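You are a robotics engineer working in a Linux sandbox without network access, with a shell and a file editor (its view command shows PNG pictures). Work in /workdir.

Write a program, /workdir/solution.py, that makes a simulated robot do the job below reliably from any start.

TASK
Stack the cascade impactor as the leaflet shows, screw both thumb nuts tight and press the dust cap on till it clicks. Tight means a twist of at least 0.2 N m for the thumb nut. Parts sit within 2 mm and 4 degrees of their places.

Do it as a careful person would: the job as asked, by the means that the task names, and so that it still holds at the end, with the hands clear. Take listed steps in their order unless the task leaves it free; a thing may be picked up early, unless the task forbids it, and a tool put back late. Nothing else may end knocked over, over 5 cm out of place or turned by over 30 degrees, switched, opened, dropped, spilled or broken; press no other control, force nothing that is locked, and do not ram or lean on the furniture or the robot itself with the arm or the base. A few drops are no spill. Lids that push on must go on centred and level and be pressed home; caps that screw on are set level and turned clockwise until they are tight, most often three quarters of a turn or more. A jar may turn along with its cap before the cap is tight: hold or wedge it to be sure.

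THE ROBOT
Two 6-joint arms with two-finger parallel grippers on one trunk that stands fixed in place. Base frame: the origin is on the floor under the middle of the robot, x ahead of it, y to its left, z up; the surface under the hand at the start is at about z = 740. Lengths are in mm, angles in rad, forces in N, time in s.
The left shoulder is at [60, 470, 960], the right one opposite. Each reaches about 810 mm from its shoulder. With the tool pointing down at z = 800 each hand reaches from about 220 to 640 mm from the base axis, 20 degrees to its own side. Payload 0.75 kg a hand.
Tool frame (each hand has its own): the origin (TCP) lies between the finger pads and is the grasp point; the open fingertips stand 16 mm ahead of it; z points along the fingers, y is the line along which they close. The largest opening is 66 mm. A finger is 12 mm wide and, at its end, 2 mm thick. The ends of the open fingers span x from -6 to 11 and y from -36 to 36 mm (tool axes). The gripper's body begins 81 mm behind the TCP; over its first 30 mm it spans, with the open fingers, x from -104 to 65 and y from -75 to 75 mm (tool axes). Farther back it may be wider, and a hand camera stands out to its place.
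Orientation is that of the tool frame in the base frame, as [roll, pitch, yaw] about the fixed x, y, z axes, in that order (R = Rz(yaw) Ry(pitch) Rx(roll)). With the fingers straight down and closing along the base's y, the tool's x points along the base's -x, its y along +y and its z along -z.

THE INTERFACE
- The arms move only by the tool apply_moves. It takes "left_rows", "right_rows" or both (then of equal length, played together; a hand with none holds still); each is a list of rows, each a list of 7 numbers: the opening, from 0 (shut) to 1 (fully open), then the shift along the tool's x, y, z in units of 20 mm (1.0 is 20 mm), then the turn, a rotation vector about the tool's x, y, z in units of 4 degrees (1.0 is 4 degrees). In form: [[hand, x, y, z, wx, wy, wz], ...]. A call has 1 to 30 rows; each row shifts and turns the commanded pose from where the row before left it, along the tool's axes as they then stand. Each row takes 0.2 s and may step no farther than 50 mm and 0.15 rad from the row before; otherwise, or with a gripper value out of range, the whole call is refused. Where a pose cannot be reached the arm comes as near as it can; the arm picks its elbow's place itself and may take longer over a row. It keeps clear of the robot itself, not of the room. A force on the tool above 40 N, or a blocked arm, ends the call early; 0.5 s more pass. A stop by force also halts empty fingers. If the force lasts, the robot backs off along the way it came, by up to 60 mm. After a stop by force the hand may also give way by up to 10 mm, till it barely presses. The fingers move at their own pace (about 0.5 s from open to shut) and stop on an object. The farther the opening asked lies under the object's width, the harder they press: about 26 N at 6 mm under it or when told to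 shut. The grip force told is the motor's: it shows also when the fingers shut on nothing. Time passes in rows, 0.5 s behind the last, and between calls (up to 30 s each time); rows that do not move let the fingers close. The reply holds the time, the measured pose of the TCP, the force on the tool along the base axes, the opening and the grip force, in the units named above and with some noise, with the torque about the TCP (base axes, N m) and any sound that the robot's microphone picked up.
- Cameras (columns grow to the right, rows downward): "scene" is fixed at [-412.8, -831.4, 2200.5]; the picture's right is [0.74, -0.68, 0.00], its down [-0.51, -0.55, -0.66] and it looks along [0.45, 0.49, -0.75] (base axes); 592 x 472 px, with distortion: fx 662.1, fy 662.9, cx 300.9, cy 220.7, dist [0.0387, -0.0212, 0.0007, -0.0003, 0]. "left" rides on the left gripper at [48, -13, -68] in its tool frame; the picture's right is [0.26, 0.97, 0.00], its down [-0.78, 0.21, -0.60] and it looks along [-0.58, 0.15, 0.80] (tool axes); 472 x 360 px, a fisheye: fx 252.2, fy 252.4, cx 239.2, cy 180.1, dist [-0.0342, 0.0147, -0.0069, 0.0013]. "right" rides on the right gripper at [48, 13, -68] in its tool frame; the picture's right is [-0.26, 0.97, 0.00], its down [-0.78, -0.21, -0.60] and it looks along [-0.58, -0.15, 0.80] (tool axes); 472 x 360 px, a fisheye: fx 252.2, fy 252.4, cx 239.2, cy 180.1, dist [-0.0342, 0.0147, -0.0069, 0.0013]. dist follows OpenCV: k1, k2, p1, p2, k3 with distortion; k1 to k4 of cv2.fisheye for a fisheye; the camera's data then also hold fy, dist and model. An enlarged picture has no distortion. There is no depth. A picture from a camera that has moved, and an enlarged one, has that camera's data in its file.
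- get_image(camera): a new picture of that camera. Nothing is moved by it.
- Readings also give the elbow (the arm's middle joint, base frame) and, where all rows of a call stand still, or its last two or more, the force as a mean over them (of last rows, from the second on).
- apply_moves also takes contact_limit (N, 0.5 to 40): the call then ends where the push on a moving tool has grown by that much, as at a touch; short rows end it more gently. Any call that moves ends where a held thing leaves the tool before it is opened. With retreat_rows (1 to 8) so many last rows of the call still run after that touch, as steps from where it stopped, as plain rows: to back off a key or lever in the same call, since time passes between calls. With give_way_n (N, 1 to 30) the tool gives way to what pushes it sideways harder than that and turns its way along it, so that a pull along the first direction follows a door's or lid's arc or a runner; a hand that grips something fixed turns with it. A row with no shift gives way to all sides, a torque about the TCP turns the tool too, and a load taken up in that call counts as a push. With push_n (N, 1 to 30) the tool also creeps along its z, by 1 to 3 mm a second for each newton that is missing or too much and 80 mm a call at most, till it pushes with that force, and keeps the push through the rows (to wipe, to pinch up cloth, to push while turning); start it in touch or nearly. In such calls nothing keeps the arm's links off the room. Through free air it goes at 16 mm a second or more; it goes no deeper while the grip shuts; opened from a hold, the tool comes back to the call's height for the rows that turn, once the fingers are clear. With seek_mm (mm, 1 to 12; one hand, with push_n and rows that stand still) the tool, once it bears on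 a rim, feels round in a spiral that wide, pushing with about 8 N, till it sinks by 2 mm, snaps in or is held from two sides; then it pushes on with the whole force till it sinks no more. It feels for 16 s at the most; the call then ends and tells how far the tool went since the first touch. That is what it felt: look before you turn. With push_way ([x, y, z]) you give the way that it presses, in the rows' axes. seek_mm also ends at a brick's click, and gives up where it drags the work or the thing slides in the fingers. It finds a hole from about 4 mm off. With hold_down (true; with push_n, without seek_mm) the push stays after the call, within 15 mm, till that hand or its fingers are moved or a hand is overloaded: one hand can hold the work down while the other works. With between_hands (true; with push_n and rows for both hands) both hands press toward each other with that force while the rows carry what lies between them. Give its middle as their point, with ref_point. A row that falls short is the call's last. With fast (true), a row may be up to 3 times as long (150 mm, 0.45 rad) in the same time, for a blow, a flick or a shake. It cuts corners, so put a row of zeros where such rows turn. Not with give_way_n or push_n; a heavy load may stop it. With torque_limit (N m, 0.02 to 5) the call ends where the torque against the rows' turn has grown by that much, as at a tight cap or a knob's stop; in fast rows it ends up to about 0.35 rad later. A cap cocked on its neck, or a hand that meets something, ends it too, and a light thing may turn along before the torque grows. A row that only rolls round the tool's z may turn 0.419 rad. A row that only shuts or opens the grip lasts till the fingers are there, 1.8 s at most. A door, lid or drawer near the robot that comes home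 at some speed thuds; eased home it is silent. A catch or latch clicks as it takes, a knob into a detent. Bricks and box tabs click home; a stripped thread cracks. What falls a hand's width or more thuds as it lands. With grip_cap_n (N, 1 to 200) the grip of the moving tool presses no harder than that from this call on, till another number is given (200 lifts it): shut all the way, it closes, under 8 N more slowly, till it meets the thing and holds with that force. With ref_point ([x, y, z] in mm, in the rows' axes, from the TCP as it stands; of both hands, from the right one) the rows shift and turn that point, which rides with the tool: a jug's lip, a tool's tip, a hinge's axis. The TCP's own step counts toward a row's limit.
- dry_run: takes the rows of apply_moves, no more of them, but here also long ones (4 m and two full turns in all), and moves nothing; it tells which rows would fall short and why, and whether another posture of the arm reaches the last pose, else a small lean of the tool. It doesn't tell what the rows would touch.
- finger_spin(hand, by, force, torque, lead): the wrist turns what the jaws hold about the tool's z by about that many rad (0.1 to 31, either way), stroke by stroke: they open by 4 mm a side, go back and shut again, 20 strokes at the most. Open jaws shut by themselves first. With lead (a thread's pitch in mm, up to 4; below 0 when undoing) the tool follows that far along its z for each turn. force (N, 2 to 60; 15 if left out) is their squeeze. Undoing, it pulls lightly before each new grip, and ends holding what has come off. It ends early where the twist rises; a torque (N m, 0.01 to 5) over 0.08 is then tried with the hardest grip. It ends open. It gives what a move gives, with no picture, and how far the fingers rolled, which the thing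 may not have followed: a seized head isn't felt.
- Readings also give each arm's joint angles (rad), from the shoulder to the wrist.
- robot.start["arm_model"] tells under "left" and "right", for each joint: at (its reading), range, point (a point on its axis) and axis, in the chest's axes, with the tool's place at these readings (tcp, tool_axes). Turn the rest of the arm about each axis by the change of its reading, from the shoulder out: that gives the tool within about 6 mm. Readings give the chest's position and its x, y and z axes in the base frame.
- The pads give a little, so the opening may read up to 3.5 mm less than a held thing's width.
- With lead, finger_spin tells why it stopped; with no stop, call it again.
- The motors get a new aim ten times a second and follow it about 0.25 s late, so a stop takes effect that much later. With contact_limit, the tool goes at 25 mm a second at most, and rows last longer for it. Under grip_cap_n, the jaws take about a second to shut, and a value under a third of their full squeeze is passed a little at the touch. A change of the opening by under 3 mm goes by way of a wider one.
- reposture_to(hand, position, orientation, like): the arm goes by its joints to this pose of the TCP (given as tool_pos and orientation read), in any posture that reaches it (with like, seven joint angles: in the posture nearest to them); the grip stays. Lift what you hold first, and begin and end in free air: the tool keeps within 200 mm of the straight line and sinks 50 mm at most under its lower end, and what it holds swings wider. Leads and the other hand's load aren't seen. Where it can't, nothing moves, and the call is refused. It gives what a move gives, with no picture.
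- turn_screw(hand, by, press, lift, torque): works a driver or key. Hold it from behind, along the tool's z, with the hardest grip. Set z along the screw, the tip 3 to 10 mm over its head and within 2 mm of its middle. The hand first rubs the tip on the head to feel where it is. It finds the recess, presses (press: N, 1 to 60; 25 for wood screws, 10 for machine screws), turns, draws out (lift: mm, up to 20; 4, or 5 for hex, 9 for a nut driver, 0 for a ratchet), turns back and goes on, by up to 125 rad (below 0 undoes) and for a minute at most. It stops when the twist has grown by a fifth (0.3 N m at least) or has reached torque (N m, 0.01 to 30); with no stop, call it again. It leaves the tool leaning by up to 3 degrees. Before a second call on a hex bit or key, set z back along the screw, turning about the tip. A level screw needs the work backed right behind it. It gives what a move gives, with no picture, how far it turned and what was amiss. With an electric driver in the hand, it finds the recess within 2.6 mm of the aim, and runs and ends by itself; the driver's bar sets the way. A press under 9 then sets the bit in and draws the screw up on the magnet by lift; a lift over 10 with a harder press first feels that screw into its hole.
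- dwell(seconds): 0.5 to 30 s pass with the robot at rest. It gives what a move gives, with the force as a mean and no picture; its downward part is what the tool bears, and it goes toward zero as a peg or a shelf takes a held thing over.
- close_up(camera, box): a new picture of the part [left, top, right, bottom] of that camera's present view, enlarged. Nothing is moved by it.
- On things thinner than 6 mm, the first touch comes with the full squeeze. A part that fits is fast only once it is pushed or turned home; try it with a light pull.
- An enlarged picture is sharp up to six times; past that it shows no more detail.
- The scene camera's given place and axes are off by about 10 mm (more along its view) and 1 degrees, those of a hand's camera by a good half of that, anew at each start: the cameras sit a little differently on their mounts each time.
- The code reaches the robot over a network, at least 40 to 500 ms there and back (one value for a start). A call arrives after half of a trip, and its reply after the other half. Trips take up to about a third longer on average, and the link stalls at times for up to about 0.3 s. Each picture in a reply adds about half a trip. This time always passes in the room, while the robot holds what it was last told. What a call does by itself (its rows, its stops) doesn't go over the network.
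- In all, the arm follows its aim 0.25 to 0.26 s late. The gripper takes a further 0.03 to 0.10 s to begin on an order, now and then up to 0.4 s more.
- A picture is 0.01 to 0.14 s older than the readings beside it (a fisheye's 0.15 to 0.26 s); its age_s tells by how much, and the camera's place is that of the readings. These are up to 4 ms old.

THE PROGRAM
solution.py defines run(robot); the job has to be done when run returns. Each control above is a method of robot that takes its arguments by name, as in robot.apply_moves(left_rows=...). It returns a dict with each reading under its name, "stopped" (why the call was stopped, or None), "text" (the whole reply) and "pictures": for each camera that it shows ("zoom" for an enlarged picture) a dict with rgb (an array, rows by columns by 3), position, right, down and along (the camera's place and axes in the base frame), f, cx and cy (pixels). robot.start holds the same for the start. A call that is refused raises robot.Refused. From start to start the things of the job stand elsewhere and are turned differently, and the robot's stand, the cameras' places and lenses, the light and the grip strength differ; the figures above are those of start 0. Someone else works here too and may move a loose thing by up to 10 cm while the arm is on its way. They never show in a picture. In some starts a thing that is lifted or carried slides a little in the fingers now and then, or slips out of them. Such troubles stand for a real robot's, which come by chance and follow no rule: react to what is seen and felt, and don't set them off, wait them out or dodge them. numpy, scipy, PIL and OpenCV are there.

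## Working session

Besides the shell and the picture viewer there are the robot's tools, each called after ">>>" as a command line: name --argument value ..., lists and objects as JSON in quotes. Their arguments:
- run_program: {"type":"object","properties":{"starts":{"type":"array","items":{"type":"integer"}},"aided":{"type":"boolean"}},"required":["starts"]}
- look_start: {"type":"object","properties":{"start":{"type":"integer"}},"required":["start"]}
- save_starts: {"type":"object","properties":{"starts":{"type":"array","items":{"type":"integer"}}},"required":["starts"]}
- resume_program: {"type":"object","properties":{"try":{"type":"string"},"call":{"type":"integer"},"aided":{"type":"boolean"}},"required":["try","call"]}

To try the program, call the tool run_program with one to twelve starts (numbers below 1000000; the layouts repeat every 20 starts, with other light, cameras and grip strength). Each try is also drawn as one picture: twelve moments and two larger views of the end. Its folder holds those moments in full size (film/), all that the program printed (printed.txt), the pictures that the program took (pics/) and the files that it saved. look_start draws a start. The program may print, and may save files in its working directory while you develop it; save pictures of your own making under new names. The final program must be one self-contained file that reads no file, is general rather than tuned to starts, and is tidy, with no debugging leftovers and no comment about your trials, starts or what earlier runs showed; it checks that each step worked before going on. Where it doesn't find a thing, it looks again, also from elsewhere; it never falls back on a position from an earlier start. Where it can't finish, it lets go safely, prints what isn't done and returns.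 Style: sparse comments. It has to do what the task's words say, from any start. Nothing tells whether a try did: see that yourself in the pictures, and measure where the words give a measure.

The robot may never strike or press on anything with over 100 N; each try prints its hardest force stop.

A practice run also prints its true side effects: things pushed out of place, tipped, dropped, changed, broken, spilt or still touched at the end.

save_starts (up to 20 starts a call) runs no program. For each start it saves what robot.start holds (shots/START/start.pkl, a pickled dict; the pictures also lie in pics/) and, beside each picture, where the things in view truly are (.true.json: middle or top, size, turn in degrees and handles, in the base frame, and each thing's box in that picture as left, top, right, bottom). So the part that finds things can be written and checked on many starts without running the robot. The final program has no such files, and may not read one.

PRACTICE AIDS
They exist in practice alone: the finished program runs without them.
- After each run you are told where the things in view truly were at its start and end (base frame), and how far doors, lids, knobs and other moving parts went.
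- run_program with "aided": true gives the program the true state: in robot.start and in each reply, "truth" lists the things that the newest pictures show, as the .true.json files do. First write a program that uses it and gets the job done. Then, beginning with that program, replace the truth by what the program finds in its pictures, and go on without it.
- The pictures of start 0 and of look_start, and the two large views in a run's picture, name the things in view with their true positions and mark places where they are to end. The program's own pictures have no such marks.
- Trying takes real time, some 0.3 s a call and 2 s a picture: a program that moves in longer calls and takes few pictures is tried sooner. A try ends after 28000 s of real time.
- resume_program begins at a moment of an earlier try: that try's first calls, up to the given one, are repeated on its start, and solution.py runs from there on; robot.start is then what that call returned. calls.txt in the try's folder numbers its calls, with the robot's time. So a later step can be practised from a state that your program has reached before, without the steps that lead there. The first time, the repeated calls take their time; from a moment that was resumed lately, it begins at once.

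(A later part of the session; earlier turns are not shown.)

```bash
cd /workdir && cat tmp/full.py; cat src/h_arm.py; cat runs/028_start68/printed.txt; df -h /workdir | tail -1
```

```text
import sys,os,traceback;sys.path[:0]=['/workdir/src','/workdir']
from harness import *
import l_fit
from l_fit import *
class Faulty(Logged):
    fuse=fake=job=None
    def apply_moves(s,**kw):
        (key,rows),=kw.items();arm=s.job.hands[key[0]=='r'].arm;call=Logged.__getattr__(s,'apply_moves')
        if arm.load and s.fuse is not None:
            if s.fuse<len(rows):
                k,s.fuse,old=s.fuse,None,rows[0][0]
                rows=[list(r) for r in rows[:k+3]]
                for r in rows[k:]:r[0]=min(1,(arm.load.kind.width+5)/66)
                call(**{key:rows});r=dict(call(**{key:[[old]+[0.]*6]*2}));r['stopped']='injected drop'
                note('DROP',arm.load.name,arm.pose[:3,3]);return r
            s.fuse-=len(rows)
        r=call(**kw)
        if s.job.mounted and s.fake is not None:
            s.fake-=1
            if s.fake<0:s.fake=None;raise Setback('injected setback')
        return r
def watch(robot,job):
    ex=World.examine
    def examine(s,views,thing,point):
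        save((job,views,thing,point),'ex');t0=time.process_time();ok=ex(s,views,thing,point)
        c=apply(s.pose(thing)@thing.lie,(0,0,KINDS[thing.name].height/2))
        tr=min([t for t in robot.last.get('truth',[]) if t['name'].split()[-1]==thing.name.split()[-1]],key=lambda t:np.linalg.norm(c-t['centre']),default=None)
        note('TRUE',tr and (tr['name'],tr['tilt'],tr['centre'],tr['foot_top_z'][0]-740),'thought',ok,round(np.degrees(thing.tip)),c,round(float(thing.floor),1),'views',len(views),'cpu',round(time.process_time()-t0))
        return ok
    World.examine=examine
def drops(robot,job,g):
    job.prepare();W=job.world
    def trial(step,again):
        put=job.fetch(step);hand,arm=put.hand,put.hand.arm
        if not again:return job.put_aside(hand)
        T=arm.pose;cloud=hand.cloud(arm.gap,arm.load,arm.grip)
        for k in range(200):
            o=W.on_table()[g.integers(len(W.on_table()))]
            p=W.pose(o)[:3,3]+np.r_[g.normal(size=2)*30,g.uniform(50,130 if step.level<150 else 210)]
            G=frame(rot(g.normal(size=3)*.2)@T[:3,:3],p)
            if np.linalg.norm((p-T[:3,3])[:2])<120+k and 290<p[0]<600 and abs(p[1])<400 and hand.rate([G,G],cloud,least=15)[0]<3:break
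        else:G=T
        hand.travel(G);robot.fuse=0
        with suppress(Setback):arm.glide(nudge(arm.pose,np.r_[g.normal(size=2)*4,5,0,0,0]))
        hand.goal=None;job.recover()
    for k in [11,13,*g.choice([0,1,2,3,4,6,8],2,replace=False),g.choice([9,10])]:
        job.done=int(k)
        for again in (1,1,0):
            note('TRIAL',STEPS[k].name,again,robot.last.get('time_s'))
            if not job.persist(trial,STEPS[k],again):break
    job.withdraw()
def troubled(robot,job,g):
    close=Hand.close_on;count={}
    def close_on(s,thing,T):
        close(s,thing,T);n=count[job.done]=count.get(job.done,0)+1
        robot.fuse=int(g.integers(5,75)) if n<3 and g.random()<(.35 if job.done>7 else .08) else None
        robot.fake=int(g.integers(0,60 if 'nut' in thing.name else 10 if 'cap' in thing.name else 3)) if n<3 and g.random()<(.3 if job.done>9 else .05) else None
    Hand.close_on=close_on
    if job.persist(job.prepare):job.work()
    print('done',job.done)
def run(robot):
    k=int(os.getcwd().split('start')[-1])
    if not 2000<=k<4000:return l_fit.run(Logged(robot))
    robot=Faulty(robot);job=robot.job=Job(robot);watch(robot,job);l_fit.TRIES=3 if k<3000 else 6
    (drops if k<3000 else troubled)(robot,job,np.random.default_rng(k))
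from g_world import *
from contextlib import suppress

FULL_GAP = 66.0
COMPLIANCE = np.array([3, 2.7, 2.6, 15, 15, 30]) / 1000
# Per joint, in mrad: a fixed part, and a part for each N m of weight that it bears.
SAG = np.array([[0, 2.5, 0, 0, 0, 0], [0, 2.25, 2.47, 13, 6, 0]])
FRICTION = np.array([[2.7, 3.3, 5.3, 2.3, 2.7, 2.9], [0, 1.49, 0.42, 0, 0, 0]])
ROW_SHIFT, ROW_TURN = 20.0, np.radians(4)


class Setback(Exception):
    """A step did not go as planned."""


def joint_distance(a, b):
    """Roughly how far the hand's parts move between two postures, in mm."""
    return max(np.linalg.norm((b - a) * [500, 450, 350, 200, 250, 150]), 0.1)


class Arm:
    """Moves one arm by joint readings, allowing for its sag and friction."""

    def __init__(self, side, robot, world):
        self.side, self.robot, self.world = side, robot, world
        self.opening = FULL_GAP
        self.trim, self.drag = np.zeros(6), np.zeros(6)
        self.way = np.zeros(6)
        self.load, self.grip = None, None
        self.clicked = False
        self.outward = np.sign(SHOULDER[side][1])
        self.signs = np.array([-1, 1, 1, -1, 1, -1]) if side == 'left' else np.ones(6)
        self.rest = inverse(side, frame(leaning(-0.6 * self.outward, -0.2), (300, 420 * self.outward, 1010)))
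        self.read(robot.start)
        self.aim = self.q.copy()

    def read(self, reply):
        side = self.side
        told = frame(Rotation.from_euler('xyz', reply[side + '_orientation']).as_matrix(), reply[side + '_tool_pos'])
        coarse = np.array(reply[side + '_joint angles'])[[0, 1, 3, 4, 5, 6]] * self.signs
        fine = inverse(side, told, coarse, -0.1)
        self.q = coarse if fine is None or np.abs(fine - coarse).max() > 0.02 else fine
        self.gap = reply[side + '_finger_gap']
        self.force, self.torque = np.array(reply[side + '_ft_force']), np.array(reply[side + '_ft_torque'])
        heard = str(reply.get('heard'))
        self.clicked = (self.clicked or 'snap' in heard or 'click' in heard) and 'pop' not in heard

    @property
    def pose(self):
        return self.world.tool(self.side, self.q)

    def aim_for(self, q, way=0):
        """The aim at which the joints come to q, moving this way (-1 to 1) against their friction."""
        weight = weight_torques(self.side, q)
        sag = (SAG[0] + SAG[1] * weight) / 1000
        friction = (FRICTION[0] + FRICTION[1] * weight) / 1000
        return q + self.trim + way * (self.drag + friction) - sag

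    def play(self, aims=(), rest=2):
        rows, hand = [], float(np.clip(self.opening / FULL_GAP, 0, 1))
        for aim in aims:
            stride = difference(forward(self.side, aim), forward(self.side, self.aim))
            parts = int(max(np.linalg.norm(stride[:3]) / 45, np.linalg.norm(stride[3:]) / 0.135)) + 1
            for q in np.linspace(self.aim, aim, parts + 1)[1:]:
                step = inv(forward(self.side, self.aim)) @ forward(self.side, q)
                rows.append(np.r_[hand, step[:3, 3] / ROW_SHIFT, rotvec(step[:3, :3]) / ROW_TURN].tolist())
                self.aim = q
        rows += [[hand] + [0.0] * 6] * rest
        for k in range(0, len(rows), 30):
            reply = self.robot.apply_moves(**{self.side + '_rows': rows[k:k + 30]})
            self.read(reply)
            if reply['stopped']:
                self.aim = self.q
                raise Setback(f"{self.side} arm: {reply['stopped']}")

    def reposture(self, aim):
        T = forward(self.side, aim)
        self.read(self.robot.reposture_to(hand=self.side, position=T[:3, 3].tolist(),
                                          orientation=Rotation.from_matrix(T[:3, :3]).as_euler('xyz').tolist(),
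                                          like=np.insert(aim * self.signs, 2, 0.0).tolist()))
        self.aim = aim

    def resync(self):
        """Commands the present aim outright, which undoes the drift that many rows add up to."""
        with suppress(self.robot.Refused):
            self.reposture(self.aim)
            self.trim = self.trim / 2

    def lead(self, route, rest=0):
        """Passes through joint readings, leading each joint against its friction."""
        ways = np.clip(np.gradient([self.q, *route], axis=0)[1:] / 0.0003, -1, 1)
        aims = [self.aim_for(q, way) for q, way in zip(route, ways)]
        self.play([*aims, aims[-1], self.aim_for(route[-1])], rest)

    def follow(self, waypoints, step=25.0):
        """Travels through joint waypoints, easing in and out."""
        route = np.array([self.q, *waypoints])
        marks = np.cumsum([0] + [joint_distance(a, b) for a, b in zip(route, route[1:])])
        count = int(marks[-1] / step) + 3
        speed = np.minimum(np.minimum(np.arange(count), np.arange(count)[::-1]) + 0.5, 3)
        run = np.cumsum(speed) / speed.sum() * marks[-1]
        self.lead(np.stack([np.interp(run, marks, joint) for joint in route.T], 1), rest=1)

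    def joints(self, T, near=None):
        q = self.world.joints(self.side, T, self.q if near is None else near, 0.0)
        if q is None:
            raise Setback(f'{self.side} arm cannot reach {np.round(T[:3, 3])}')
        return q

    def glide(self, T, step=5.0):
        """Goes slowly along a straight line to a pose."""
        here = self.pose
        change = difference(T, here)
        turn = np.linalg.norm(change[3:])
        count = int(max(np.linalg.norm(change[:3]) / step, turn / 0.05)) + 2
        route = [self.joints(nudge(here, change * t)) for t in np.sin(np.linspace(0, np.pi / 2, count + 1))]
        way = self.joints(nudge(here, change * np.repeat([1, turn > 0.02], 3))) - self.q
        self.way = way = np.clip(way / 0.0007, -1, 1)
        aims = [self.aim_for(q, way) for q in route[1:]]
        self.play([self.aim_for(route[0], way / 2), *aims, aims[-1], self.aim_for(route[-1])], rest=0)

    def sweep(self, poses):
        route = [self.q]
        for T in poses:
            route.append(self.joints(T, route[-1]))
        self.lead(route[1:])

    def strain(self, T, before):
        """Steps on from the last pose to this one and keeps pushing; only the wrist's roll is left to trail."""
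        q = self.joints(T)
        way = np.clip((q - self.joints(before)) / 0.0003, -0.85, 0.85) * [1, 1, 1, 1, 1, 0]
        self.play([self.aim_for(q, way)], rest=0)

    def settle(self, T, within=0.5, tries=5):
        """Corrects what friction has left of the way to a pose."""
        for _ in range(tries):
            miss = difference(T, self.pose)
            turn = np.linalg.norm(miss[3:])
            if np.linalg.norm(miss[:3] / within) < 1 and turn < 0.02:
                return True
            short = np.clip(self.joints(nudge(self.pose, miss * np.repeat([1, 0.4], 3))) - self.q, -0.008, 0.008)
            self.trim = np.clip(0.9 * self.trim + 0.25 * short, -0.008, 0.008)
            self.drag = np.clip(0.9 * self.drag + 0.15 * short * self.way, -0.002, 0.003)
            self.glide(T)
        return False

    def press(self, q, point, force):
        """Loads the soft joints so that the hand, staying at q, pushes straight down at this point."""
        axes, points = joint_axes(self.side, q)
        torques = (np.cross(point - points, -force * UP) * axes).sum(1) / 1000
        self.play(np.linspace(self.aim, self.aim_for(q) + COMPLIANCE * torques, 4)[1:], rest=0)

    def look(self):
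        view = EdgeView(self.robot.get_image(camera=self.side)['pictures'][self.side])
        view.side, view.q, view.gap = self.side, self.q, self.gap
        return view
Setback: the collection plate has slid too far in the fingers
Setback: the blue stage has slid too far in the fingers
Setback: left arm: stopped in row 14 (left hand): the held thing left the tool; the commanded pose is now the measured one
Setback: the inlet cone has slid too far in the fingers
Setback: the inlet cone has slid too far in the fingers
Setback: the inlet cone has slid too far in the fingers
Setback: the inlet cone has slid too far in the fingers
Setback: the inlet cone has slid too far in the fingers
Setback: right arm: stopped in row 10 (right hand): the held thing left the tool; the commanded pose is now the measured one
Setback: the thumb nut is not seen on its stud
The impactor is stacked, both nuts are tight and the cap is on.
/dev/vda        252G   18G   64G  22% /
```

```bash
cd /workdir && cp tmp/full.py solution.py
```

```text
(no output)
```

>>> run_program --starts '[68,71,73,74]' --aided true

```text
start 68: the program ran to its end; ended at 3031 s after 1424 calls; force stops 0; side effects: none; picture: runs/029_start68/film.png
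truly, at the start (base frame, mm): impactor base middle [415.0, -28.0, 834.0], turned 101.0 degrees; filter holder middle [582.0, -264.0, 748.0], turned -49.0 degrees; collection plate middle [482.0, -192.0, 748.0], turned -89.0 degrees; jet stage middle [554.0, 347.0, 749.0], turned -34.0 degrees; collection plate middle [457.0, 369.0, 748.0], turned 92.0 degrees; jet stage middle [328.0, -239.0, 749.0], turned 82.0 degrees; collection plate middle [368.0, 131.0, 748.0], turned 20.0 degrees; jet stage middle [334.0, 300.0, 749.0], turned -100.0 degrees; collection plate middle [284.0, 121.0, 748.0], turned 151.0 degrees; jet stage middle [409.0, -191.0, 749.0], turned 157.0 degrees; inlet cone middle [482.0, 193.0, 767.0], turned -89.0 degrees; yoke bar middle [302.0, 2.0, 744.0], turned -106.0 degrees; thumb nut middle [253.0, -321.0, 747.0], turned -164.0 degrees; thumb nut middle [335.0, -144.0, 747.0], turned 68.0 degrees; dust cap middle [457.0, -386.0, 748.0], turned 154.0 degrees; leaflet middle [583.0, 20.0, 888.0], turned -90.0 degrees
truly, at the end (base frame, mm): impactor base middle [467.0, 4.0, 834.0], turned 87.0 degrees; filter holder middle [467.0, 4.0, 783.0], turned -62.0 degrees; collection plate middle [466.0, 5.0, 844.0], turned -76.0 degrees; jet stage middle [467.0, 5.0, 806.0], turned -60.0 degrees; collection plate middle [467.0, 5.0, 794.0], turned 13.0 degrees; jet stage middle [466.0, 5.0, 831.0], turned 144.0 degrees; collection plate middle [467.0, 5.0, 819.0], turned -21.0 degrees; jet stage middle [466.0, 5.0, 856.0], turned 173.0 degrees; collection plate middle [466.0, 4.0, 869.0], turned 76.0 degrees; jet stage middle [466.0, 4.0, 881.0], turned 166.0 degrees; inlet cone middle [466.0, 4.0, 913.0], turned -137.0 degrees; yoke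 bar middle [467.0, 5.0, 913.0], turned -94.0 degrees; thumb nut middle [464.0, -44.0, 925.0], turned 111.0 degrees; thumb nut middle [470.0, 52.0, 925.0], turned -44.0 degrees; dust cap middle [466.0, 4.0, 938.0], turned -116.0 degrees; impinger head middle [322.0, 770.0, 803.0], turned -90.0 degrees
Setback: the collection plate has slid too far in the fingers
Setback: left arm: stopped in row 10 (left hand): the held thing left the tool; the commanded pose is now the measured one
Setback: the inlet cone has slid too far in the fingers
Setback: the fingers missed the thumb nut
Setback: the base is not where it was
The impactor is stacked, both nuts are tight and the cap is on.

start 71: the program ran to its end; ended at 2036 s after 885 calls; force stops 0; side effects: none; picture: runs/029_start71/film.png
truly, at the start (base frame, mm): impactor base middle [393.0, -24.0, 834.0], turned -71.0 degrees; filter holder middle [420.0, -346.0, 748.0], turned 27.0 degrees; collection plate middle [461.0, -164.0, 748.0], turned 71.0 degrees; jet stage middle [281.0, 342.0, 749.0], turned 134.0 degrees; collection plate middle [314.0, 229.0, 748.0], turned 177.0 degrees; jet stage middle [302.0, -179.0, 749.0], turned -111.0 degrees; collection plate middle [275.0, 140.0, 748.0], turned 116.0 degrees; jet stage middle [580.0, 258.0, 749.0], turned 139.0 degrees; collection plate middle [371.0, 123.0, 748.0], turned 112.0 degrees; jet stage middle [521.0, -281.0, 749.0], turned -92.0 degrees; inlet cone middle [467.0, 134.0, 767.0], turned -87.0 degrees; yoke bar middle [263.0, 24.0, 744.0], turned 84.0 degrees; thumb nut middle [592.0, -300.0, 747.0], turned 115.0 degrees; thumb nut middle [425.0, -238.0, 747.0], turned 24.0 degrees; dust cap middle [257.0, -332.0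, 748.0], turned 165.0 degrees; leaflet middle [583.0, -30.0, 888.0], turned -90.0 degrees
truly, at the end (base frame, mm): impactor base middle [393.0, -24.0, 834.0], turned -71.0 degrees; filter holder middle [393.0, -23.0, 783.0], turned 80.0 degrees; collection plate middle [393.0, -23.0, 794.0], turned 89.0 degrees; jet stage middle [393.0, -23.0, 806.0], turned 66.0 degrees; collection plate middle [393.0, -23.0, 844.0], turned 99.0 degrees; jet stage middle [393.0, -23.0, 831.0], turned -15.0 degrees; collection plate middle [393.0, -23.0, 869.0], turned 44.0 degrees; jet stage middle [393.0, -23.0, 856.0], turned 65.0 degrees; collection plate middle [393.0, -23.0, 819.0], turned 100.0 degrees; jet stage middle [392.0, -23.0, 881.0], turned -27.0 degrees; inlet cone middle [392.0, -23.0, 913.0], turned -99.0 degrees; yoke bar middle [392.0, -24.0, 913.0], turned 108.0 degrees; thumb nut middle [408.0, -69.0, 925.0], turned 136.0 degrees; thumb nut middle [378.0, 22.0, 925.0], turned 9.0 degrees; dust cap middle [392.0, -23.0, 938.0], turned -45.0 degrees
Setback: left arm: stopped in row 10 (left hand): the held thing left the tool; the commanded pose is now the measured one
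The impactor is stacked, both nuts are tight and the cap is on.

start 73: the program ran to its end; ended at 2805 s after 1148 calls; force stops 0; side effects: none; picture: runs/029_start73/film.png
truly, at the start (base frame, mm): impactor base middle [410.0, 20.0, 834.0], turned -90.0 degrees; filter holder middle [447.0, -222.0, 748.0], turned 15.0 degrees; collection plate middle [335.0, -272.0, 748.0], turned 35.0 degrees; jet stage middle [529.0, 314.0, 749.0], turned -139.0 degrees; collection plate middle [418.0, 238.0, 748.0], turned -135.0 degrees; jet stage middle [285.0, -121.0, 749.0], turned 81.0 degrees; collection plate middle [391.0, 157.0, 748.0], turned 6.0 degrees; jet stage middle [282.0, 240.0, 749.0], turned 23.0 degrees; collection plate middle [369.0, 333.0, 748.0], turned -74.0 degrees; jet stage middle [440.0, -105.0, 749.0], turned 164.0 degrees; inlet cone middle [462.0, 154.0, 767.0], turned -99.0 degrees; yoke bar middle [292.0, 11.0, 744.0], turned -59.0 degrees; thumb nut middle [488.0, -11.0, 747.0], turned -38.0 degrees; thumb nut middle [380.0, -134.0, 747.0], turned 88.0 degrees; dust cap middle [313.0, -346.0, 748.0], turned -77.0 degrees; leaflet middle [583.0, 20.0, 888.0], turned -90.0 degrees
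truly, at the end (base frame, mm): impactor base middle [439.0, 105.0, 834.0], turned -97.0 degrees; filter holder middle [439.0, 105.0, 783.0], turned 30.0 degrees; collection plate middle [438.0, 105.0, 844.0], turned 91.0 degrees; jet stage middle [439.0, 104.0, 806.0], turned -172.0 degrees; collection plate middle [438.0, 105.0, 819.0], turned -175.0 degrees; jet stage middle [438.0, 105.0, 831.0], turned 155.0 degrees; collection plate middle [439.0, 105.0, 794.0], turned -30.0 degrees; jet stage middle [438.0, 105.0, 856.0], turned -80.0 degrees; collection plate middle [438.0, 105.0, 869.0], turned -139.0 degrees; jet stage middle [438.0, 105.0, 881.0], turned 142.0 degrees; inlet cone middle [439.0, 105.0, 913.0], turned -115.0 degrees; yoke bar middle [439.0, 105.0, 913.0], turned -98.0 degrees; thumb nut middle [433.0, 58.0, 925.0], turned -56.0 degrees; thumb nut middle [445.0, 153.0, 925.0], turned 22.0 degrees; dust cap middle [439.0, 105.0, 939.0], turned -19.0 degrees; impinger head middle [322.0, 770.0, 803.0], turned -90.0 degrees
Setback: the base is not where it was pushed
The impactor is stacked, both nuts are tight and the cap is on.

start 74: the program ran to its end; ended at 1951 s after 925 calls; force stops 0; side effects: none; picture: runs/029_start74/film.png
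truly, at the start (base frame, mm): impactor base middle [404.0, 26.0, 834.0], turned -56.0 degrees; filter holder middle [537.0, -419.0, 748.0], turned 146.0 degrees; collection plate middle [445.0, -219.0, 748.0], turned 2.0 degrees; jet stage middle [538.0, 175.0, 749.0], turned 171.0 degrees; collection plate middle [414.0, 166.0, 748.0], turned 102.0 degrees; jet stage middle [417.0, -317.0, 749.0], turned 36.0 degrees; collection plate middle [247.0, 61.0, 748.0], turned -8.0 degrees; jet stage middle [291.0, 248.0, 749.0], turned -130.0 degrees; collection plate middle [305.0, 156.0, 748.0], turned -102.0 degrees; jet stage middle [286.0, -259.0, 749.0], turned 28.0 degrees; inlet cone middle [492.0, 256.0, 767.0], turned -41.0 degrees; yoke bar middle [295.0, -80.0, 744.0], turned -90.0 degrees; thumb nut middle [241.0, -45.0, 747.0], turned 17.0 degrees; thumb nut middle [347.0, -126.0, 747.0], turned 58.0 degrees; dust cap middle [424.0, -92.0, 748.0], turned -164.0 degrees; leaflet middle [583.0, -80.0, 888.0], turned -90.0 degrees
truly, at the end (base frame, mm): impactor base middle [401.0, 30.0, 834.0], turned -56.0 degrees; filter holder middle [402.0, 30.0, 783.0], turned -149.0 degrees; collection plate middle [402.0, 31.0, 794.0], turned 45.0 degrees; jet stage middle [402.0, 31.0, 806.0], turned 133.0 degrees; collection plate middle [402.0, 30.0, 844.0], turned 131.0 degrees; jet stage middle [402.0, 31.0, 831.0], turned 109.0 degrees; collection plate middle [402.0, 30.0, 869.0], turned -73.0 degrees; jet stage middle [402.0, 30.0, 856.0], turned 173.0 degrees; collection plate middle [402.0, 31.0, 819.0], turned -145.0 degrees; jet stage middle [402.0, 30.0, 881.0], turned 143.0 degrees; inlet cone middle [402.0, 30.0, 913.0], turned -62.0 degrees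; yoke bar middle [401.0, 30.0, 913.0], turned -56.0 degrees; thumb nut middle [374.0, 70.0, 925.0], turned 86.0 degrees; thumb nut middle [428.0, -9.0, 925.0], turned 42.0 degrees; dust cap middle [402.0, 30.0, 938.0], turned -134.0 degrees; head stand middle [235.0, 670.0, 788.0], turned 0.0 degrees
The impactor is stacked, both nuts are tight and the cap is on.
```

```bash
cd /workdir && cp tmp/sol_028.py solution.py && grep -n "SETBACK\|shove\|==\|screw\|BASE NOT" runs/029_start68/out.txt | cut -c1-200 | head -80; echo; grep -n "SETBACK\|shove\|==\|screw\|BASE NOT" runs/029_start73/out.txt | cut -c1-200 | tail -40; cat tmp/lg.py
```

```text
1:29 == filter holder right [7.6 1.8 4. ] [ 9.5 11.3 57.   0.   5.2]
21:53 == collection plate left [5.5 0.4 3.8] [73.4 10.8 57.   0.   2. ]
41:76 == blue stage left [7.5 1.6 3.3] [22.8 11.5 57.   0.   7.5]
61:105 == collection plate left [5.6 0.8 4.1] [40.  11.9 52.   0.   1.7]
81:127 == green stage right [5.7 0.8 3.7] [296.2  12.6  52.    0.    3.1]
101:150 == collection plate right [6.2 1.6 4.2] [345.2  11.7  52.    0.    0.6]
121:175 == yellow stage left [5.3 0.4 3.3] [83.9 11.9 57.   0.   5.9]
141:196 == collection plate left [8.2 2.4 4.4] [78.6 11.9 47.   0.   5.7]
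149:207 SETBACK the collection plate has slid too far in the fingers
161:262 == collection plate right [5.3 0.5 4.1] [381.6  12.1  52.    0.    0.1]
181:291 == red stage right [4.6 0.7 3.3] [343.7  11.7  47.    0.    1.4]
201:320 == inlet cone left [5.3 0.9 3.7] [24.9  1.4 52.   0.   0.6]
207:332 SETBACK left arm: stopped in row 10 (left hand): the held thing left the tool; the commanded pose is now the measured one
216:378 == inlet cone left [0.5 0.2 0.2] [245.1 250.  -36.4   0.    0.1]
225:395 == inlet cone left [5.1 0.5 3.8] [400.2  11.7  57.    0.    0.6]
233:410 SETBACK the inlet cone has slid too far in the fingers
245:465 == inlet cone left [0.1 0.  0. ] [-44.5 320.    7.7   0.    0. ]
254:481 == inlet cone left [6.5 0.5 5.4] [19.9 -3.2 47.   0.   0.4]
274:505 == yoke bar right [6.6 1.1 4. ] [ 74.  101.7  24.    0.    2.5]
295:539 == thumb nut right [3.9 0.3 2. ] [116.2  71.8  24.    0.    2.8]
336:594 screw left [  10. -345. -465.]
358:641 BASE NOT SEEN
373:671 SETBACK the fingers missed the thumb nut
382:719 screw left [  20.  -352.5 -472.5]
396:751 BASE NOT SEEN
397:751 SETBACK the base is not where it was
406:798 screw left [  20.  -352.5 -472.5]
416:821 BASE NOT SEEN
425:837 BASE NOT SEEN
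577:950 screw left [  20. -345. -465.]
629:1023 == thumb nut right [5.2 0.4 2. ] [138.3  76.1  24.    0.    7.9]
646:1046 screw right [  20. -255. -375.]
816:1239 screw right [  20. -255. -375.]
867:1315 == dust cap right [5.1 0.3 2.8] [298.   27.4  24.    0.    4.1]

1:29 == filter holder right [5.5 0.9 3.9] [337.9   0.1  57.    0.    0.3]
21:53 == collection plate left [5.2 0.7 4.1] [27.3 -0.2 52.   0.   1. ]
41:78 == blue stage left [6.5 1.7 3.7] [23.5  0.5 52.   0.   1.5]
61:102 == collection plate left [5.  0.5 3.9] [32.1  1.1 57.   0.   1.4]
81:125 == green stage right [0.3 0.  0.1] [64.9 60.   0.   0.   0.1]
90:143 == green stage right [6.5 1.  3.6] [269.1   0.2  52.    0.    5.7]
110:165 == collection plate right [5.5 0.4 3.8] [289.1  -0.2  57.    0.    4.4]
130:188 == yellow stage left [5.6 0.4 3.4] [86.7 -0.1 57.   0.   6.8]
150:211 == collection plate left [5.5 0.5 3.9] [49.5  0.3 57.   0.   3.8]
170:232 == red stage right [5.7 1.1 3. ] [ 8.   0.2 57.   0.   5.8]
190:257 == inlet cone left [6.1 1.2 3.7] [-5.  -5.  57.   0.   3.8]
222:291 == yoke bar left [6.6 1.1 3.8] [300.9 -89.9  24.    0.    3.4]
243:321 == thumb nut left [4.8 0.6 3.4] [320.5 -20.1  35.    0.    0.1]
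260:344 screw left [   0.  -322.5 -472.5]
358:476 screw left [   0.  -30. -180.]
395:531 shove [24.9 45.3 -0.4] [ -3.3 -12.4   4.6]
396:533 shove [35.4 81.2 -0.4] [ -4.5 -13.8   4.5]
398:536 SETBACK the base is not where it was pushed
401:569 == thumb nut right [6.6 2.4 3.3] [29.9 41.5 35.   0.   2.1]
418:592 screw left [  10. -330. -480.]
726:884 screw left [  10. -330. -480.]
753:925 == dust cap right [1.1 0.  0. ] [ 22.8  50.  -30.    0.    0.3]
762:944 == dust cap left [3.5 0.4 2.2] [290.7 -38.5  24.    0.    0. ]
import sys;sys.path[:0]=['/workdir']
from harness import *
d,a,b,nm=sys.argv[1:5]
for x in readlog('runs/'+d)[int(a):int(b)]:
    r=x['r'];print(x['n'],x['name'][:5],r.get('time_s'),[(t['centre'],t['tilt']) for t in r.get('truth',[]) if any(k in t['name'] for k in nm.split(','))])
```

```bash
cd /workdir && sed -n 295,470p runs/029_start68/out.txt | cut -c1-170
```

```text
539 == thumb nut right [3.9 0.3 2. ] [116.2  71.8  24.    0.    2.8]
541 look right [] 2 [ 0.  -0.1 -0.1  0.1  1.3 -0.4]
543 look right [] 2 [ 0.4  0.1  0.2  0.6 -0.9  0.5]
545 at grip [-0.1 -0.   0.4  0.8 -1.4 -2.2]
548 load [0.83, 0.82, 0.82, 0.83, 0.82, 0.83] [ 0.7 -0.1 -0.9 -0.3  1.3  0.1] 25.4
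548 look right [] 1 [-0.3  0.1 -0.3 -1.2  0.1  0.5]
551 load [0.79, 0.73, 0.79, 0.79, 0.73, 0.79] [ 0.2  0.  -0.2  0.   0.3 -0. ] 25.4
551 look right [] 1 [-0.1 -0.2  0.1  0.1  0.8 -0.3]
553 load [0.78, 0.78, 0.79, 0.78, 0.78, 0.79] [ 0.2  0.  -0.2  0.1  0.1 -0. ] 25.4
553 look right [] 1 [ 0.   0.1 -0.1 -0.1 -0.1 -0. ]
553 sight 0.69 65 [-0.   1.1  0.2 -0.  -0.  -0.5]
553 sight 0.67 75 [ 0.1  0.9  0.4 -0.   0.  -0.6]
558 above [ 0.3 -0.2 13.3  1.1  1.5  0.1] [-1.6 -1.7 -1.7]
559 down [ 0.8  1.4  8.9  8.8 -5.8 -3.7] [0.4 0.4 5. ]
562 load [0.66, 0.79, 0.7, 0.73, 0.78, 0.7] [ 1.2 -0.  -1.3  0.3  7.4 -0.2] 25.2
562 look right [] 1 [ 0.1 -0.  -0.  -0.2  0.1 -0. ]
564 load [0.76, 0.71, 0.7, 0.76, 0.72, 0.75] [-0.1  0.   0.  -0.2 -0.2  0.1] 25.2
564 look right [] 1 [ 0.   0.  -0.   0.3 -0.2  0. ]
564 sight 0.71 61 [-0.1  0.8  0.2 -0.  -0.  -0.2]
564 sight 0.63 64 [ 0.1  0.5  0.1  0.   0.  -0.3]
570 above [ 0.2  0.4 13.7  3.6 -1.7  0.3] [1.9 2.1 0. ]
571 down [ 0.8  0.3 10.4  8.1 -3.3 -2.7] [0.4 0.1 6.4]
574 load [0.75, 0.71, 0.74, 0.75, 0.7, 0.74] [ 0.1  0.  -0.   0.2  0.3 -0.1] 25.2
574 look right [] 1 [-0.  -0.   0.  -0.4  0.5  0. ]
576 load [0.75, 0.75, 0.69, 0.75, 0.75, 0.69] [-0.1 -0.   0.1 -0.2 -0.2  0.1] 25.2
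576 look right [] 1 [-0.   0.  -0.   0.  -0.2  0. ]
576 sight 0.67 57 [-0.2  0.8  0.2 -0.  -0.   0. ]
576 sight 0.63 62 [ 0.1  0.4  0.3  0.   0.  -0.1]
578 above [-0.4  0.4 13.7 -1.5  2.1  1.5] [-0.5 -0.7 -0.3]
579 down [ 1.3  2.8 11.2 16.9 -8.3 -3.3] [3.7 2.9 6. ]
582 load [0.72, 0.71, 0.72, 0.72, 0.7, 0.72] [ 0.2 -0.1 -0.3  0.2  2.5 -0.1] 25.2
582 look right [] 1 [ 0.  -0.  -0.  -0.4  0.3 -0.1]
584 load [0.74, 0.68, 0.61, 0.73, 0.68, 0.69] [ 0.2  0.  -0.3 -0.1  0.1  0.1] 25.2
584 look right [] 1 [-0.   0.   0.1  0.3 -0.   0. ]
584 sight 0.61 57 [-0.3  0.4  0.1 -0.  -0.   0.5]
584 sight 0.64 60 [-0.  -0.2  0.2  0.   0.   0.4]
589 above [-0.5 -0.2 12.5 -3.7  1.   1.2] [ 0.8  1.4 -0.5]
590 down [ 0.6  1.7  7.7  7.8 -1.  -5.3] [3.4 2.7 4.2]
593 look right [] 1 [ 0.  -0.  -0.   0.5 -0.3 -0.1]
593 load [0.73, 0.71, 0.71, 0.72, 0.71, 0.71] [-1.2  0.6 -0.4 -0.1  1.5  0.1] 31.2
593 seat [0.1 0.  7.7] [0.4 1.2]
594 screw left [  10. -345. -465.]
599 look left [] 1 [ 0.1  0.   0.2 -1.3  1.3 -0.2]
599 load [0.79, 0.75, 0.77, 0.78, 0.75, 0.76] [ 0.3  0.  -0.1  0.2  1.5 -0. ] 36.2
599 nut [-0.3 -0.1  7. ] [-0.4 -0.1  0. ] [ 0.2 -0.6  1.4  0.1 -0.8  0. ]
604 turned [-6.3  7.9  0. ] [ -5. -11.   6.]
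607 look left [] 1 [-0.1 -0.3  0.1  3.1  4.2  0. ]
607 load [0.83, 0.83, 0.83, 0.83, 0.83, 0.82] [-1.  -0.7 -0.3  0.4  1.8 -0.1] 36.5
607 nut [ 1.  -0.4  7.5] [2.  1.6 0.5] [-0.1 -2.5  3.3  0.2 -1.8 -1.9]
613 turned [-5.1  7.8 -1.1] [-5.  5.  1.]
616 look left [] 1 [-0.1 -0.1  0.2 -0.8 -1.5 -0. ]
616 load [0.82, 0.82, 0.81, 0.83, 0.83, 0.82] [-0.7 -0.5  0.9  0.3  2.3 -0. ] 36.2
616 nut [ 0.9 -0.3  6.7] [ 3.8  3.7 -0.3] [-0.   0.3 -0.1 -0.1 -0.2 -0.5]
622 turned [-5.8  8.5  0.8] [4. 6. 1.]
625 look left [] 1 [-0.1 -0.   0.  -0.5  1.2  0.4]
625 load [0.84, 0.84, 0.83, 0.84, 0.85, 0.83] [-1.2 -0.5 -0.2  0.4  1.9 -0.1] 36.5
625 nut [ 1.2 -0.2  7. ] [7.6 4.6 0. ] [ 0.9  1.3 -1.   0.3 -0.5  0.2]
631 turned [ 3.8 -1.9  2.1] [12. 12. -1.]
634 look left [] 1 [-0.1 -0.  -0.1 -1.8 -1.4  0.2]
634 load [0.84, 0.83, 0.83, 0.83, 0.83, 0.83] [-1.6 -0.3  0.6  0.3  2.3 -0. ] 36.5
634 nut [1.7 0.1 6.7] [11.8  6.4 -0.3] [ 0.6  0.1 -2.2 -0.   1.1  0.6]
638 turned [ 0.2  2.5 -0.2] [16. -9.  1.]
641 look left ['base'] 0 [ 0.   0.  -0.   0.  -0.1 -0. ]
641 BASE NOT SEEN
641 load [0.18, 0.84, 0.83, 0.83, 0.84, 0.83] [-3.8 -1.4  1.3  0.   2.8 -0. ] 36.2
641 nut [ 4.2 -0.4  6.1] [17.9  9.1 -0.9] [ 2.3  2.  -3.  -0.5  1.6  2.3]
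647 turned [-7.1  9.6  0.4] [  7. -10.   6.]
650 look left [] 1 [-0.  -0.  -0.1  0.3 -0.1  0. ]
650 load [0.17, 0.8, 0.81, 0.22, 0.8, 0.8] [-5.  -0.8  0.9  0.4  2.8 -0.1] 36.5
650 nut [5.2 0.6 6.1] [20.2 10.8 -0.9] [ 0.7  1.4 -0.6 -0.5 -0.2  0.8]
654 turned [-3.6  7.  -0.1] [-12. -14.   7.]
657 look left [] 1 [-0.  -0.  -0.   0.8  0.3  0. ]
657 load [0.26, 0.75, 0.8, 0.24, 0.76, 0.8] [-8.  -1.2  2.4  0.4  2.6 -0.1] 36.2
657 nut [8.3 1.  5.1] [23.9 11.9 -1.9] [ 1.7  0.8 -0.8 -0.5 -0.3  2. ]
663 turned [ 5.6 -2.4  7.7] [26. 17.  4.]
666 look left [] 1 [ 0.  -0.  -0.  -0.3 -0.  -0. ]
666 load [0.17, 0.4, 0.26, 0.14, 0.4, 0.27] [  0.3  -3.7 -10.2  -0.4  56.3   0.3] 36.5
666 nut [-1.  -4.1 15.1] [14.3  7.3  8.1] [ 0.6  2.1 -2.4 -0.3  0.7  0.1]
671 SETBACK the fingers missed the thumb nut
704 review [('dust cap', 3), ('base', 0), ('thumb nut', 0), ('thumb nut', 2)] lost ['base', 'thumb nut']
704 found [('base', True, 11, array([437.6, -13.2, -87.1])), ('thumb nut', False, 0, array([ 334.9, -143.1,   -0.6]))]
707 look left [] 1 [0.  0.4 0.1 0.1 1.3 0. ]
710 look left [] 1 [ 0.1 -0.2  0.1 -0.7 -0.3 -1.6]
714 look left [] 1 [-0.6  0.8 -0.3 -5.  -3.3 -0.3]
719 look right [] 1 [-0.3 -0.3 -0.  -1.7  0.7 -0.3]
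719 examine thumb nut [435.3  34.3 932. ] [(2, -108, 0.75), (2, -171, 0.75), (2, 159, 0.75), (2, -113, 0.75), (2, -106, 0.75), (2, -138, 0.75), (2, -110, 0.75), (2, -123,
719 stray 3.71650365096491
719 screw left [  20.  -352.5 -472.5]
724 look left [] 1 [ 0.4 -0.4  0.   2.6 -0.7  0.8]
724 load [0.82, 0.82, 0.75, 0.8, 0.83, 0.75] [ 1.3 -0.3  2.   0.4  2.  -0.2] 35.5
724 nut [-0.5 -0.4  4.7] [-0.7 -0.6 -2.3] [0. 0. 0. 0. 0. 0.]
730 turned [-10.1  10.5  -0.4] [-21.  -4.  10.]
733 look left [] 1 [ 0.1 -0.  -0.2 -3.3  1.9  0.5]
733 load [0.78, 0.79, 0.78, 0.78, 0.79, 0.78] [-1.2  1.2  0.8  0.7  1.7 -0.3] 36.2
733 nut [1.2 1.3 4.3] [ 1.6  1.5 -2.7] [ 0.7  0.2  1.4 -0.1 -1.7 -0.6]
739 turned [-5.9  6.8  0.1] [-10. -11.   6.]
742 look left [] 1 [ 0.  -0.   0.   0.1 -0.1  0.1]
742 load [0.21, 0.78, 0.78, 0.26, 0.78, 0.78] [-5.5  3.1  2.6  0.   2.5 -0. ] 36.5
742 nut [5.6 3.8 3.7] [ 6.1  4.3 -3.3] [ 0.3 -0.1 -0.6  0.4  0.1  0.7]
748 turned [-2.2  3.3 -0.1] [-3. -5. -1.]
751 look left ['base'] 0 [-0.  -0.   0.   0.1 -0.  -0. ]
751 BASE NOT SEEN
751 SETBACK the base is not where it was
784 review [('dust cap', 4), ('base', 0), ('thumb nut', 0), ('thumb nut', 4)] lost ['base', 'thumb nut']
784 found [('base', True, 10, array([445.4,  -6.8, -90. ])), ('thumb nut', False, 0, array([ 435.3,   34.3, -108.2]))]
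787 look left [] 1 [-0.2  0.1 -0.1 -0.7  3.   0.5]
790 look left [] 1 [ 0.1 -0.2  0.3 -1.1 -2.5 -0.1]
793 look left [] 1 [-0.2  0.5 -0.2 -3.7 -1.7 -0.7]
798 look right [] 1 [-0.3  0.1  0.   0.  -0.3  0.2]
798 examine thumb nut [445.7  40.9 931. ] [(1, 39, 0.78), (1, 16, 0.78), (1, 38, 0.77), (1, 22, 0.77), (1, 22, 0.77), (1, 17, 0.77), (1, 8, 0.77), (1, 21, 0.77), (1, 12, 
798 stray 2.866797716844303
798 screw left [  20.  -352.5 -472.5]
803 look left [] 1 [ 0.2 -0.2 -0.   1.4  0.2  0.6]
803 load [0.59, 0.77, 0.77, 0.75, 0.76, 0.75] [ 2.1 -0.3  3.4 -0.1  3.1  0. ] 36.0
803 nut [-0.8 -0.4  3.1] [-0.9 -0.4 -3.9] [0. 0. 0. 0. 0. 0.]
809 turned [2.  0.6 2.3] [15.  7. -2.]
812 look left [] 1 [-0.1 -0.2 -0.1  0.2  0.2 -0.1]
812 load [0.81, 0.8, 0.79, 0.81, 0.8, 0.79] [-0.8  0.5  0.3  0.5  1.4 -0.2] 36.5
812 nut [0.7 0.6 3.1] [ 1.4  1.6 -3.9] [ 0.1 -0.1  0.8  0.   0.1 -0.8]
818 turned [0.2 1.  0.6] [11. -3. -1.]
821 look left ['base'] 0 [0. 0. 0. 0. 0. 0.]
821 BASE NOT SEEN
821 load [0.79, 0.81, 0.79, 0.81, 0.8, 0.78] [ 0.6 -0.1  0.2  0.4  1.5 -0.2] 36.5
821 nut [-0.5 -0.2  2.7] [ 4.7  3.2 -4.3] [-0.7  0.5 -0.3  0.2  0.1 -0.8]
825 turned [-7.4  8.5  0.1] [ -9. -27.   8.]
828 look left [] 1 [ 0.  -0.  -0.1  0.8  1.6  0.1]
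828 load [0.77, 0.78, 0.78, 0.76, 0.78, 0.78] [-1.7  0.6  0.8  0.4  2.  -0.1] 36.5
828 nut [1.8 0.9 2.5] [ 7.5  4.6 -4.5] [ 1.2  1.6  0.8  0.3 -1.9  0.3]
834 turned [-1.7  3.5 -0.3] [10.  8. -6.]
837 look left ['base'] 0 [ 0.  0.  0. -0. -0. -0.]
837 BASE NOT SEEN
837 load [0.81, 0.82, 0.8, 0.82, 0.82, 0.8] [-0.5 -0.4  0.6  0.5  1.5 -0.2] 36.2
837 nut [ 0.7 -0.3  2.2] [13.1  6.4 -4.8] [ 0.6  1.  -1.   0.5  0.5  0.6]
843 turned [-4.5  4.7  0. ] [-10. -11.  -2.]
844 turned [0.6 0.7 2. ] [ 16. -14.   3.]
845 turned [-4.4  5.6 -0.3] [  6. -19.   2.]
846 turned [-0.9  2.5  0.4] [22.  1. -6.]
847 turned [-4.4  4.9 -0.3] [ 1. -5.  1.]
850 look left [] 1 [-0.1 -0.  -0.  -0.5 -0.2  0.1]
850 load [0.77, 0.78, 0.78, 0.77, 0.77, 0.78] [-1.2  0.1  1.   0.5  1.5 -0.2] 36.5
850 nut [1.5 0.3 1.6] [15.7  7.9 -5.4] [ 1.5  1.6 -3.9  0.4  1.7  1.8]
854 turned [ 0.6 -0.9  2.3] [30. -4.  2.]
855 turned [-6.1  5.  -0.5] [-15. -16.   2.]
856 turned [-5.3  4.9  0.3] [-10.   3.  -4.]
857 turned [ 0.4  1.5 -0.8] [ 5. 31. -4.]
858 turned [-2.1  4.4  0.6] [ 5.  1. -8.]
863 look left [] 1 [-0.8 -0.3 -0.8 -3.3  1.6 -1.6]
866 look left [] 1 [-0.2  0.5  0.2  2.8  2.7 -1.9]
870 look right [] 1 [-0.7 -0.4 -0.4 -0.   1.1 -1. ]
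870 sight 0.7 570 [-1.7  0.2 -0.8 -0.   0.   3.2]
870 sight 0.58 409 [-1.  -0.2 -1.1 -0.1  0.1 -0. ]
870 sight 0.68 437 [-0.  -0.  -0.8  0.   0.3  3.5]
870 sight 0.75 298 [-2.   1.1 -0.4 -0.  -0.  -0. ]
870 sight 0.36 209 [-1.7  0.9 -0.5 -0.   0.   0. ]
870 sight 0.23 201 [-1.8  1.1 -0.4 -0.   0.   0. ]
870 sight 0.69 308 [-1.5  1.8 -0.6 -0.  -0.  -0. ]
870 sight 0.35 219 [-1.7  1.7 -0.3  0.  -0.   0. ]
870 sight 0.45 200 [-0.9  1.8 -0.8 -0.   0.   0. ]
870 sight 0.71 316 [-1.5  2.2 -0.7 -0.  -0.  -0. ]
870 sight 0.4 227 [-1.3  2.  -0.7 -0.  -0.   0. ]
870 sight 0.52 202 [-0.9  2.1 -0.4 -0.   0.1  0. ]
870 sight 0.76 314 [-1.5  2.5 -0.8 -0.  -0.  -0. ]
870 sight 0.45 227 [-1.2  2.2 -0.9  0.   0.   0. ]
870 sight 0.68 196 [-0.6  2.4 -0.5 -0.   0.2  0. ]
870 sight 0.76 317 [-1.7  2.6 -0.5 -0.  -0.   0. ]
870 sight 0.58 245 [-1.1  2.2 -0.8  0.   0.   0. ]
870 sight 0.74 207 [-0.6  2.4 -0.5 -0.   0.2 -0. ]
870 sight 0.74 311 [-1.8  2.5 -0.5 -0.  -0.   0. ]
870 sight 0.59 238 [-1.1  2.  -0.8  0.   0.   0. ]
870 sight 0.75 204 [-0.6  2.2 -0.4 -0.   0.2  0. ]
870 sight 0.73 310 [-1.5  1.9 -0.7 -0.  -0.   0. ]
870 sight 0.56 224 [-1.   1.6 -0.8  0.   0.   0. ]
870 sight 0.71 215 [-0.6  1.8 -0.5 -0.1  0.2 -0. ]
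870 sight 0.7 357 [-0.9  1.2 -0.6 -0.  -0.  -0. ]
870 sight 0.49 256 [-0.8  1.1 -0.5  0.   0.1 -0. ]
870 sight 0.65 255 [-0.5  1.3 -0.2 -0.   0.1 -0. ]
```

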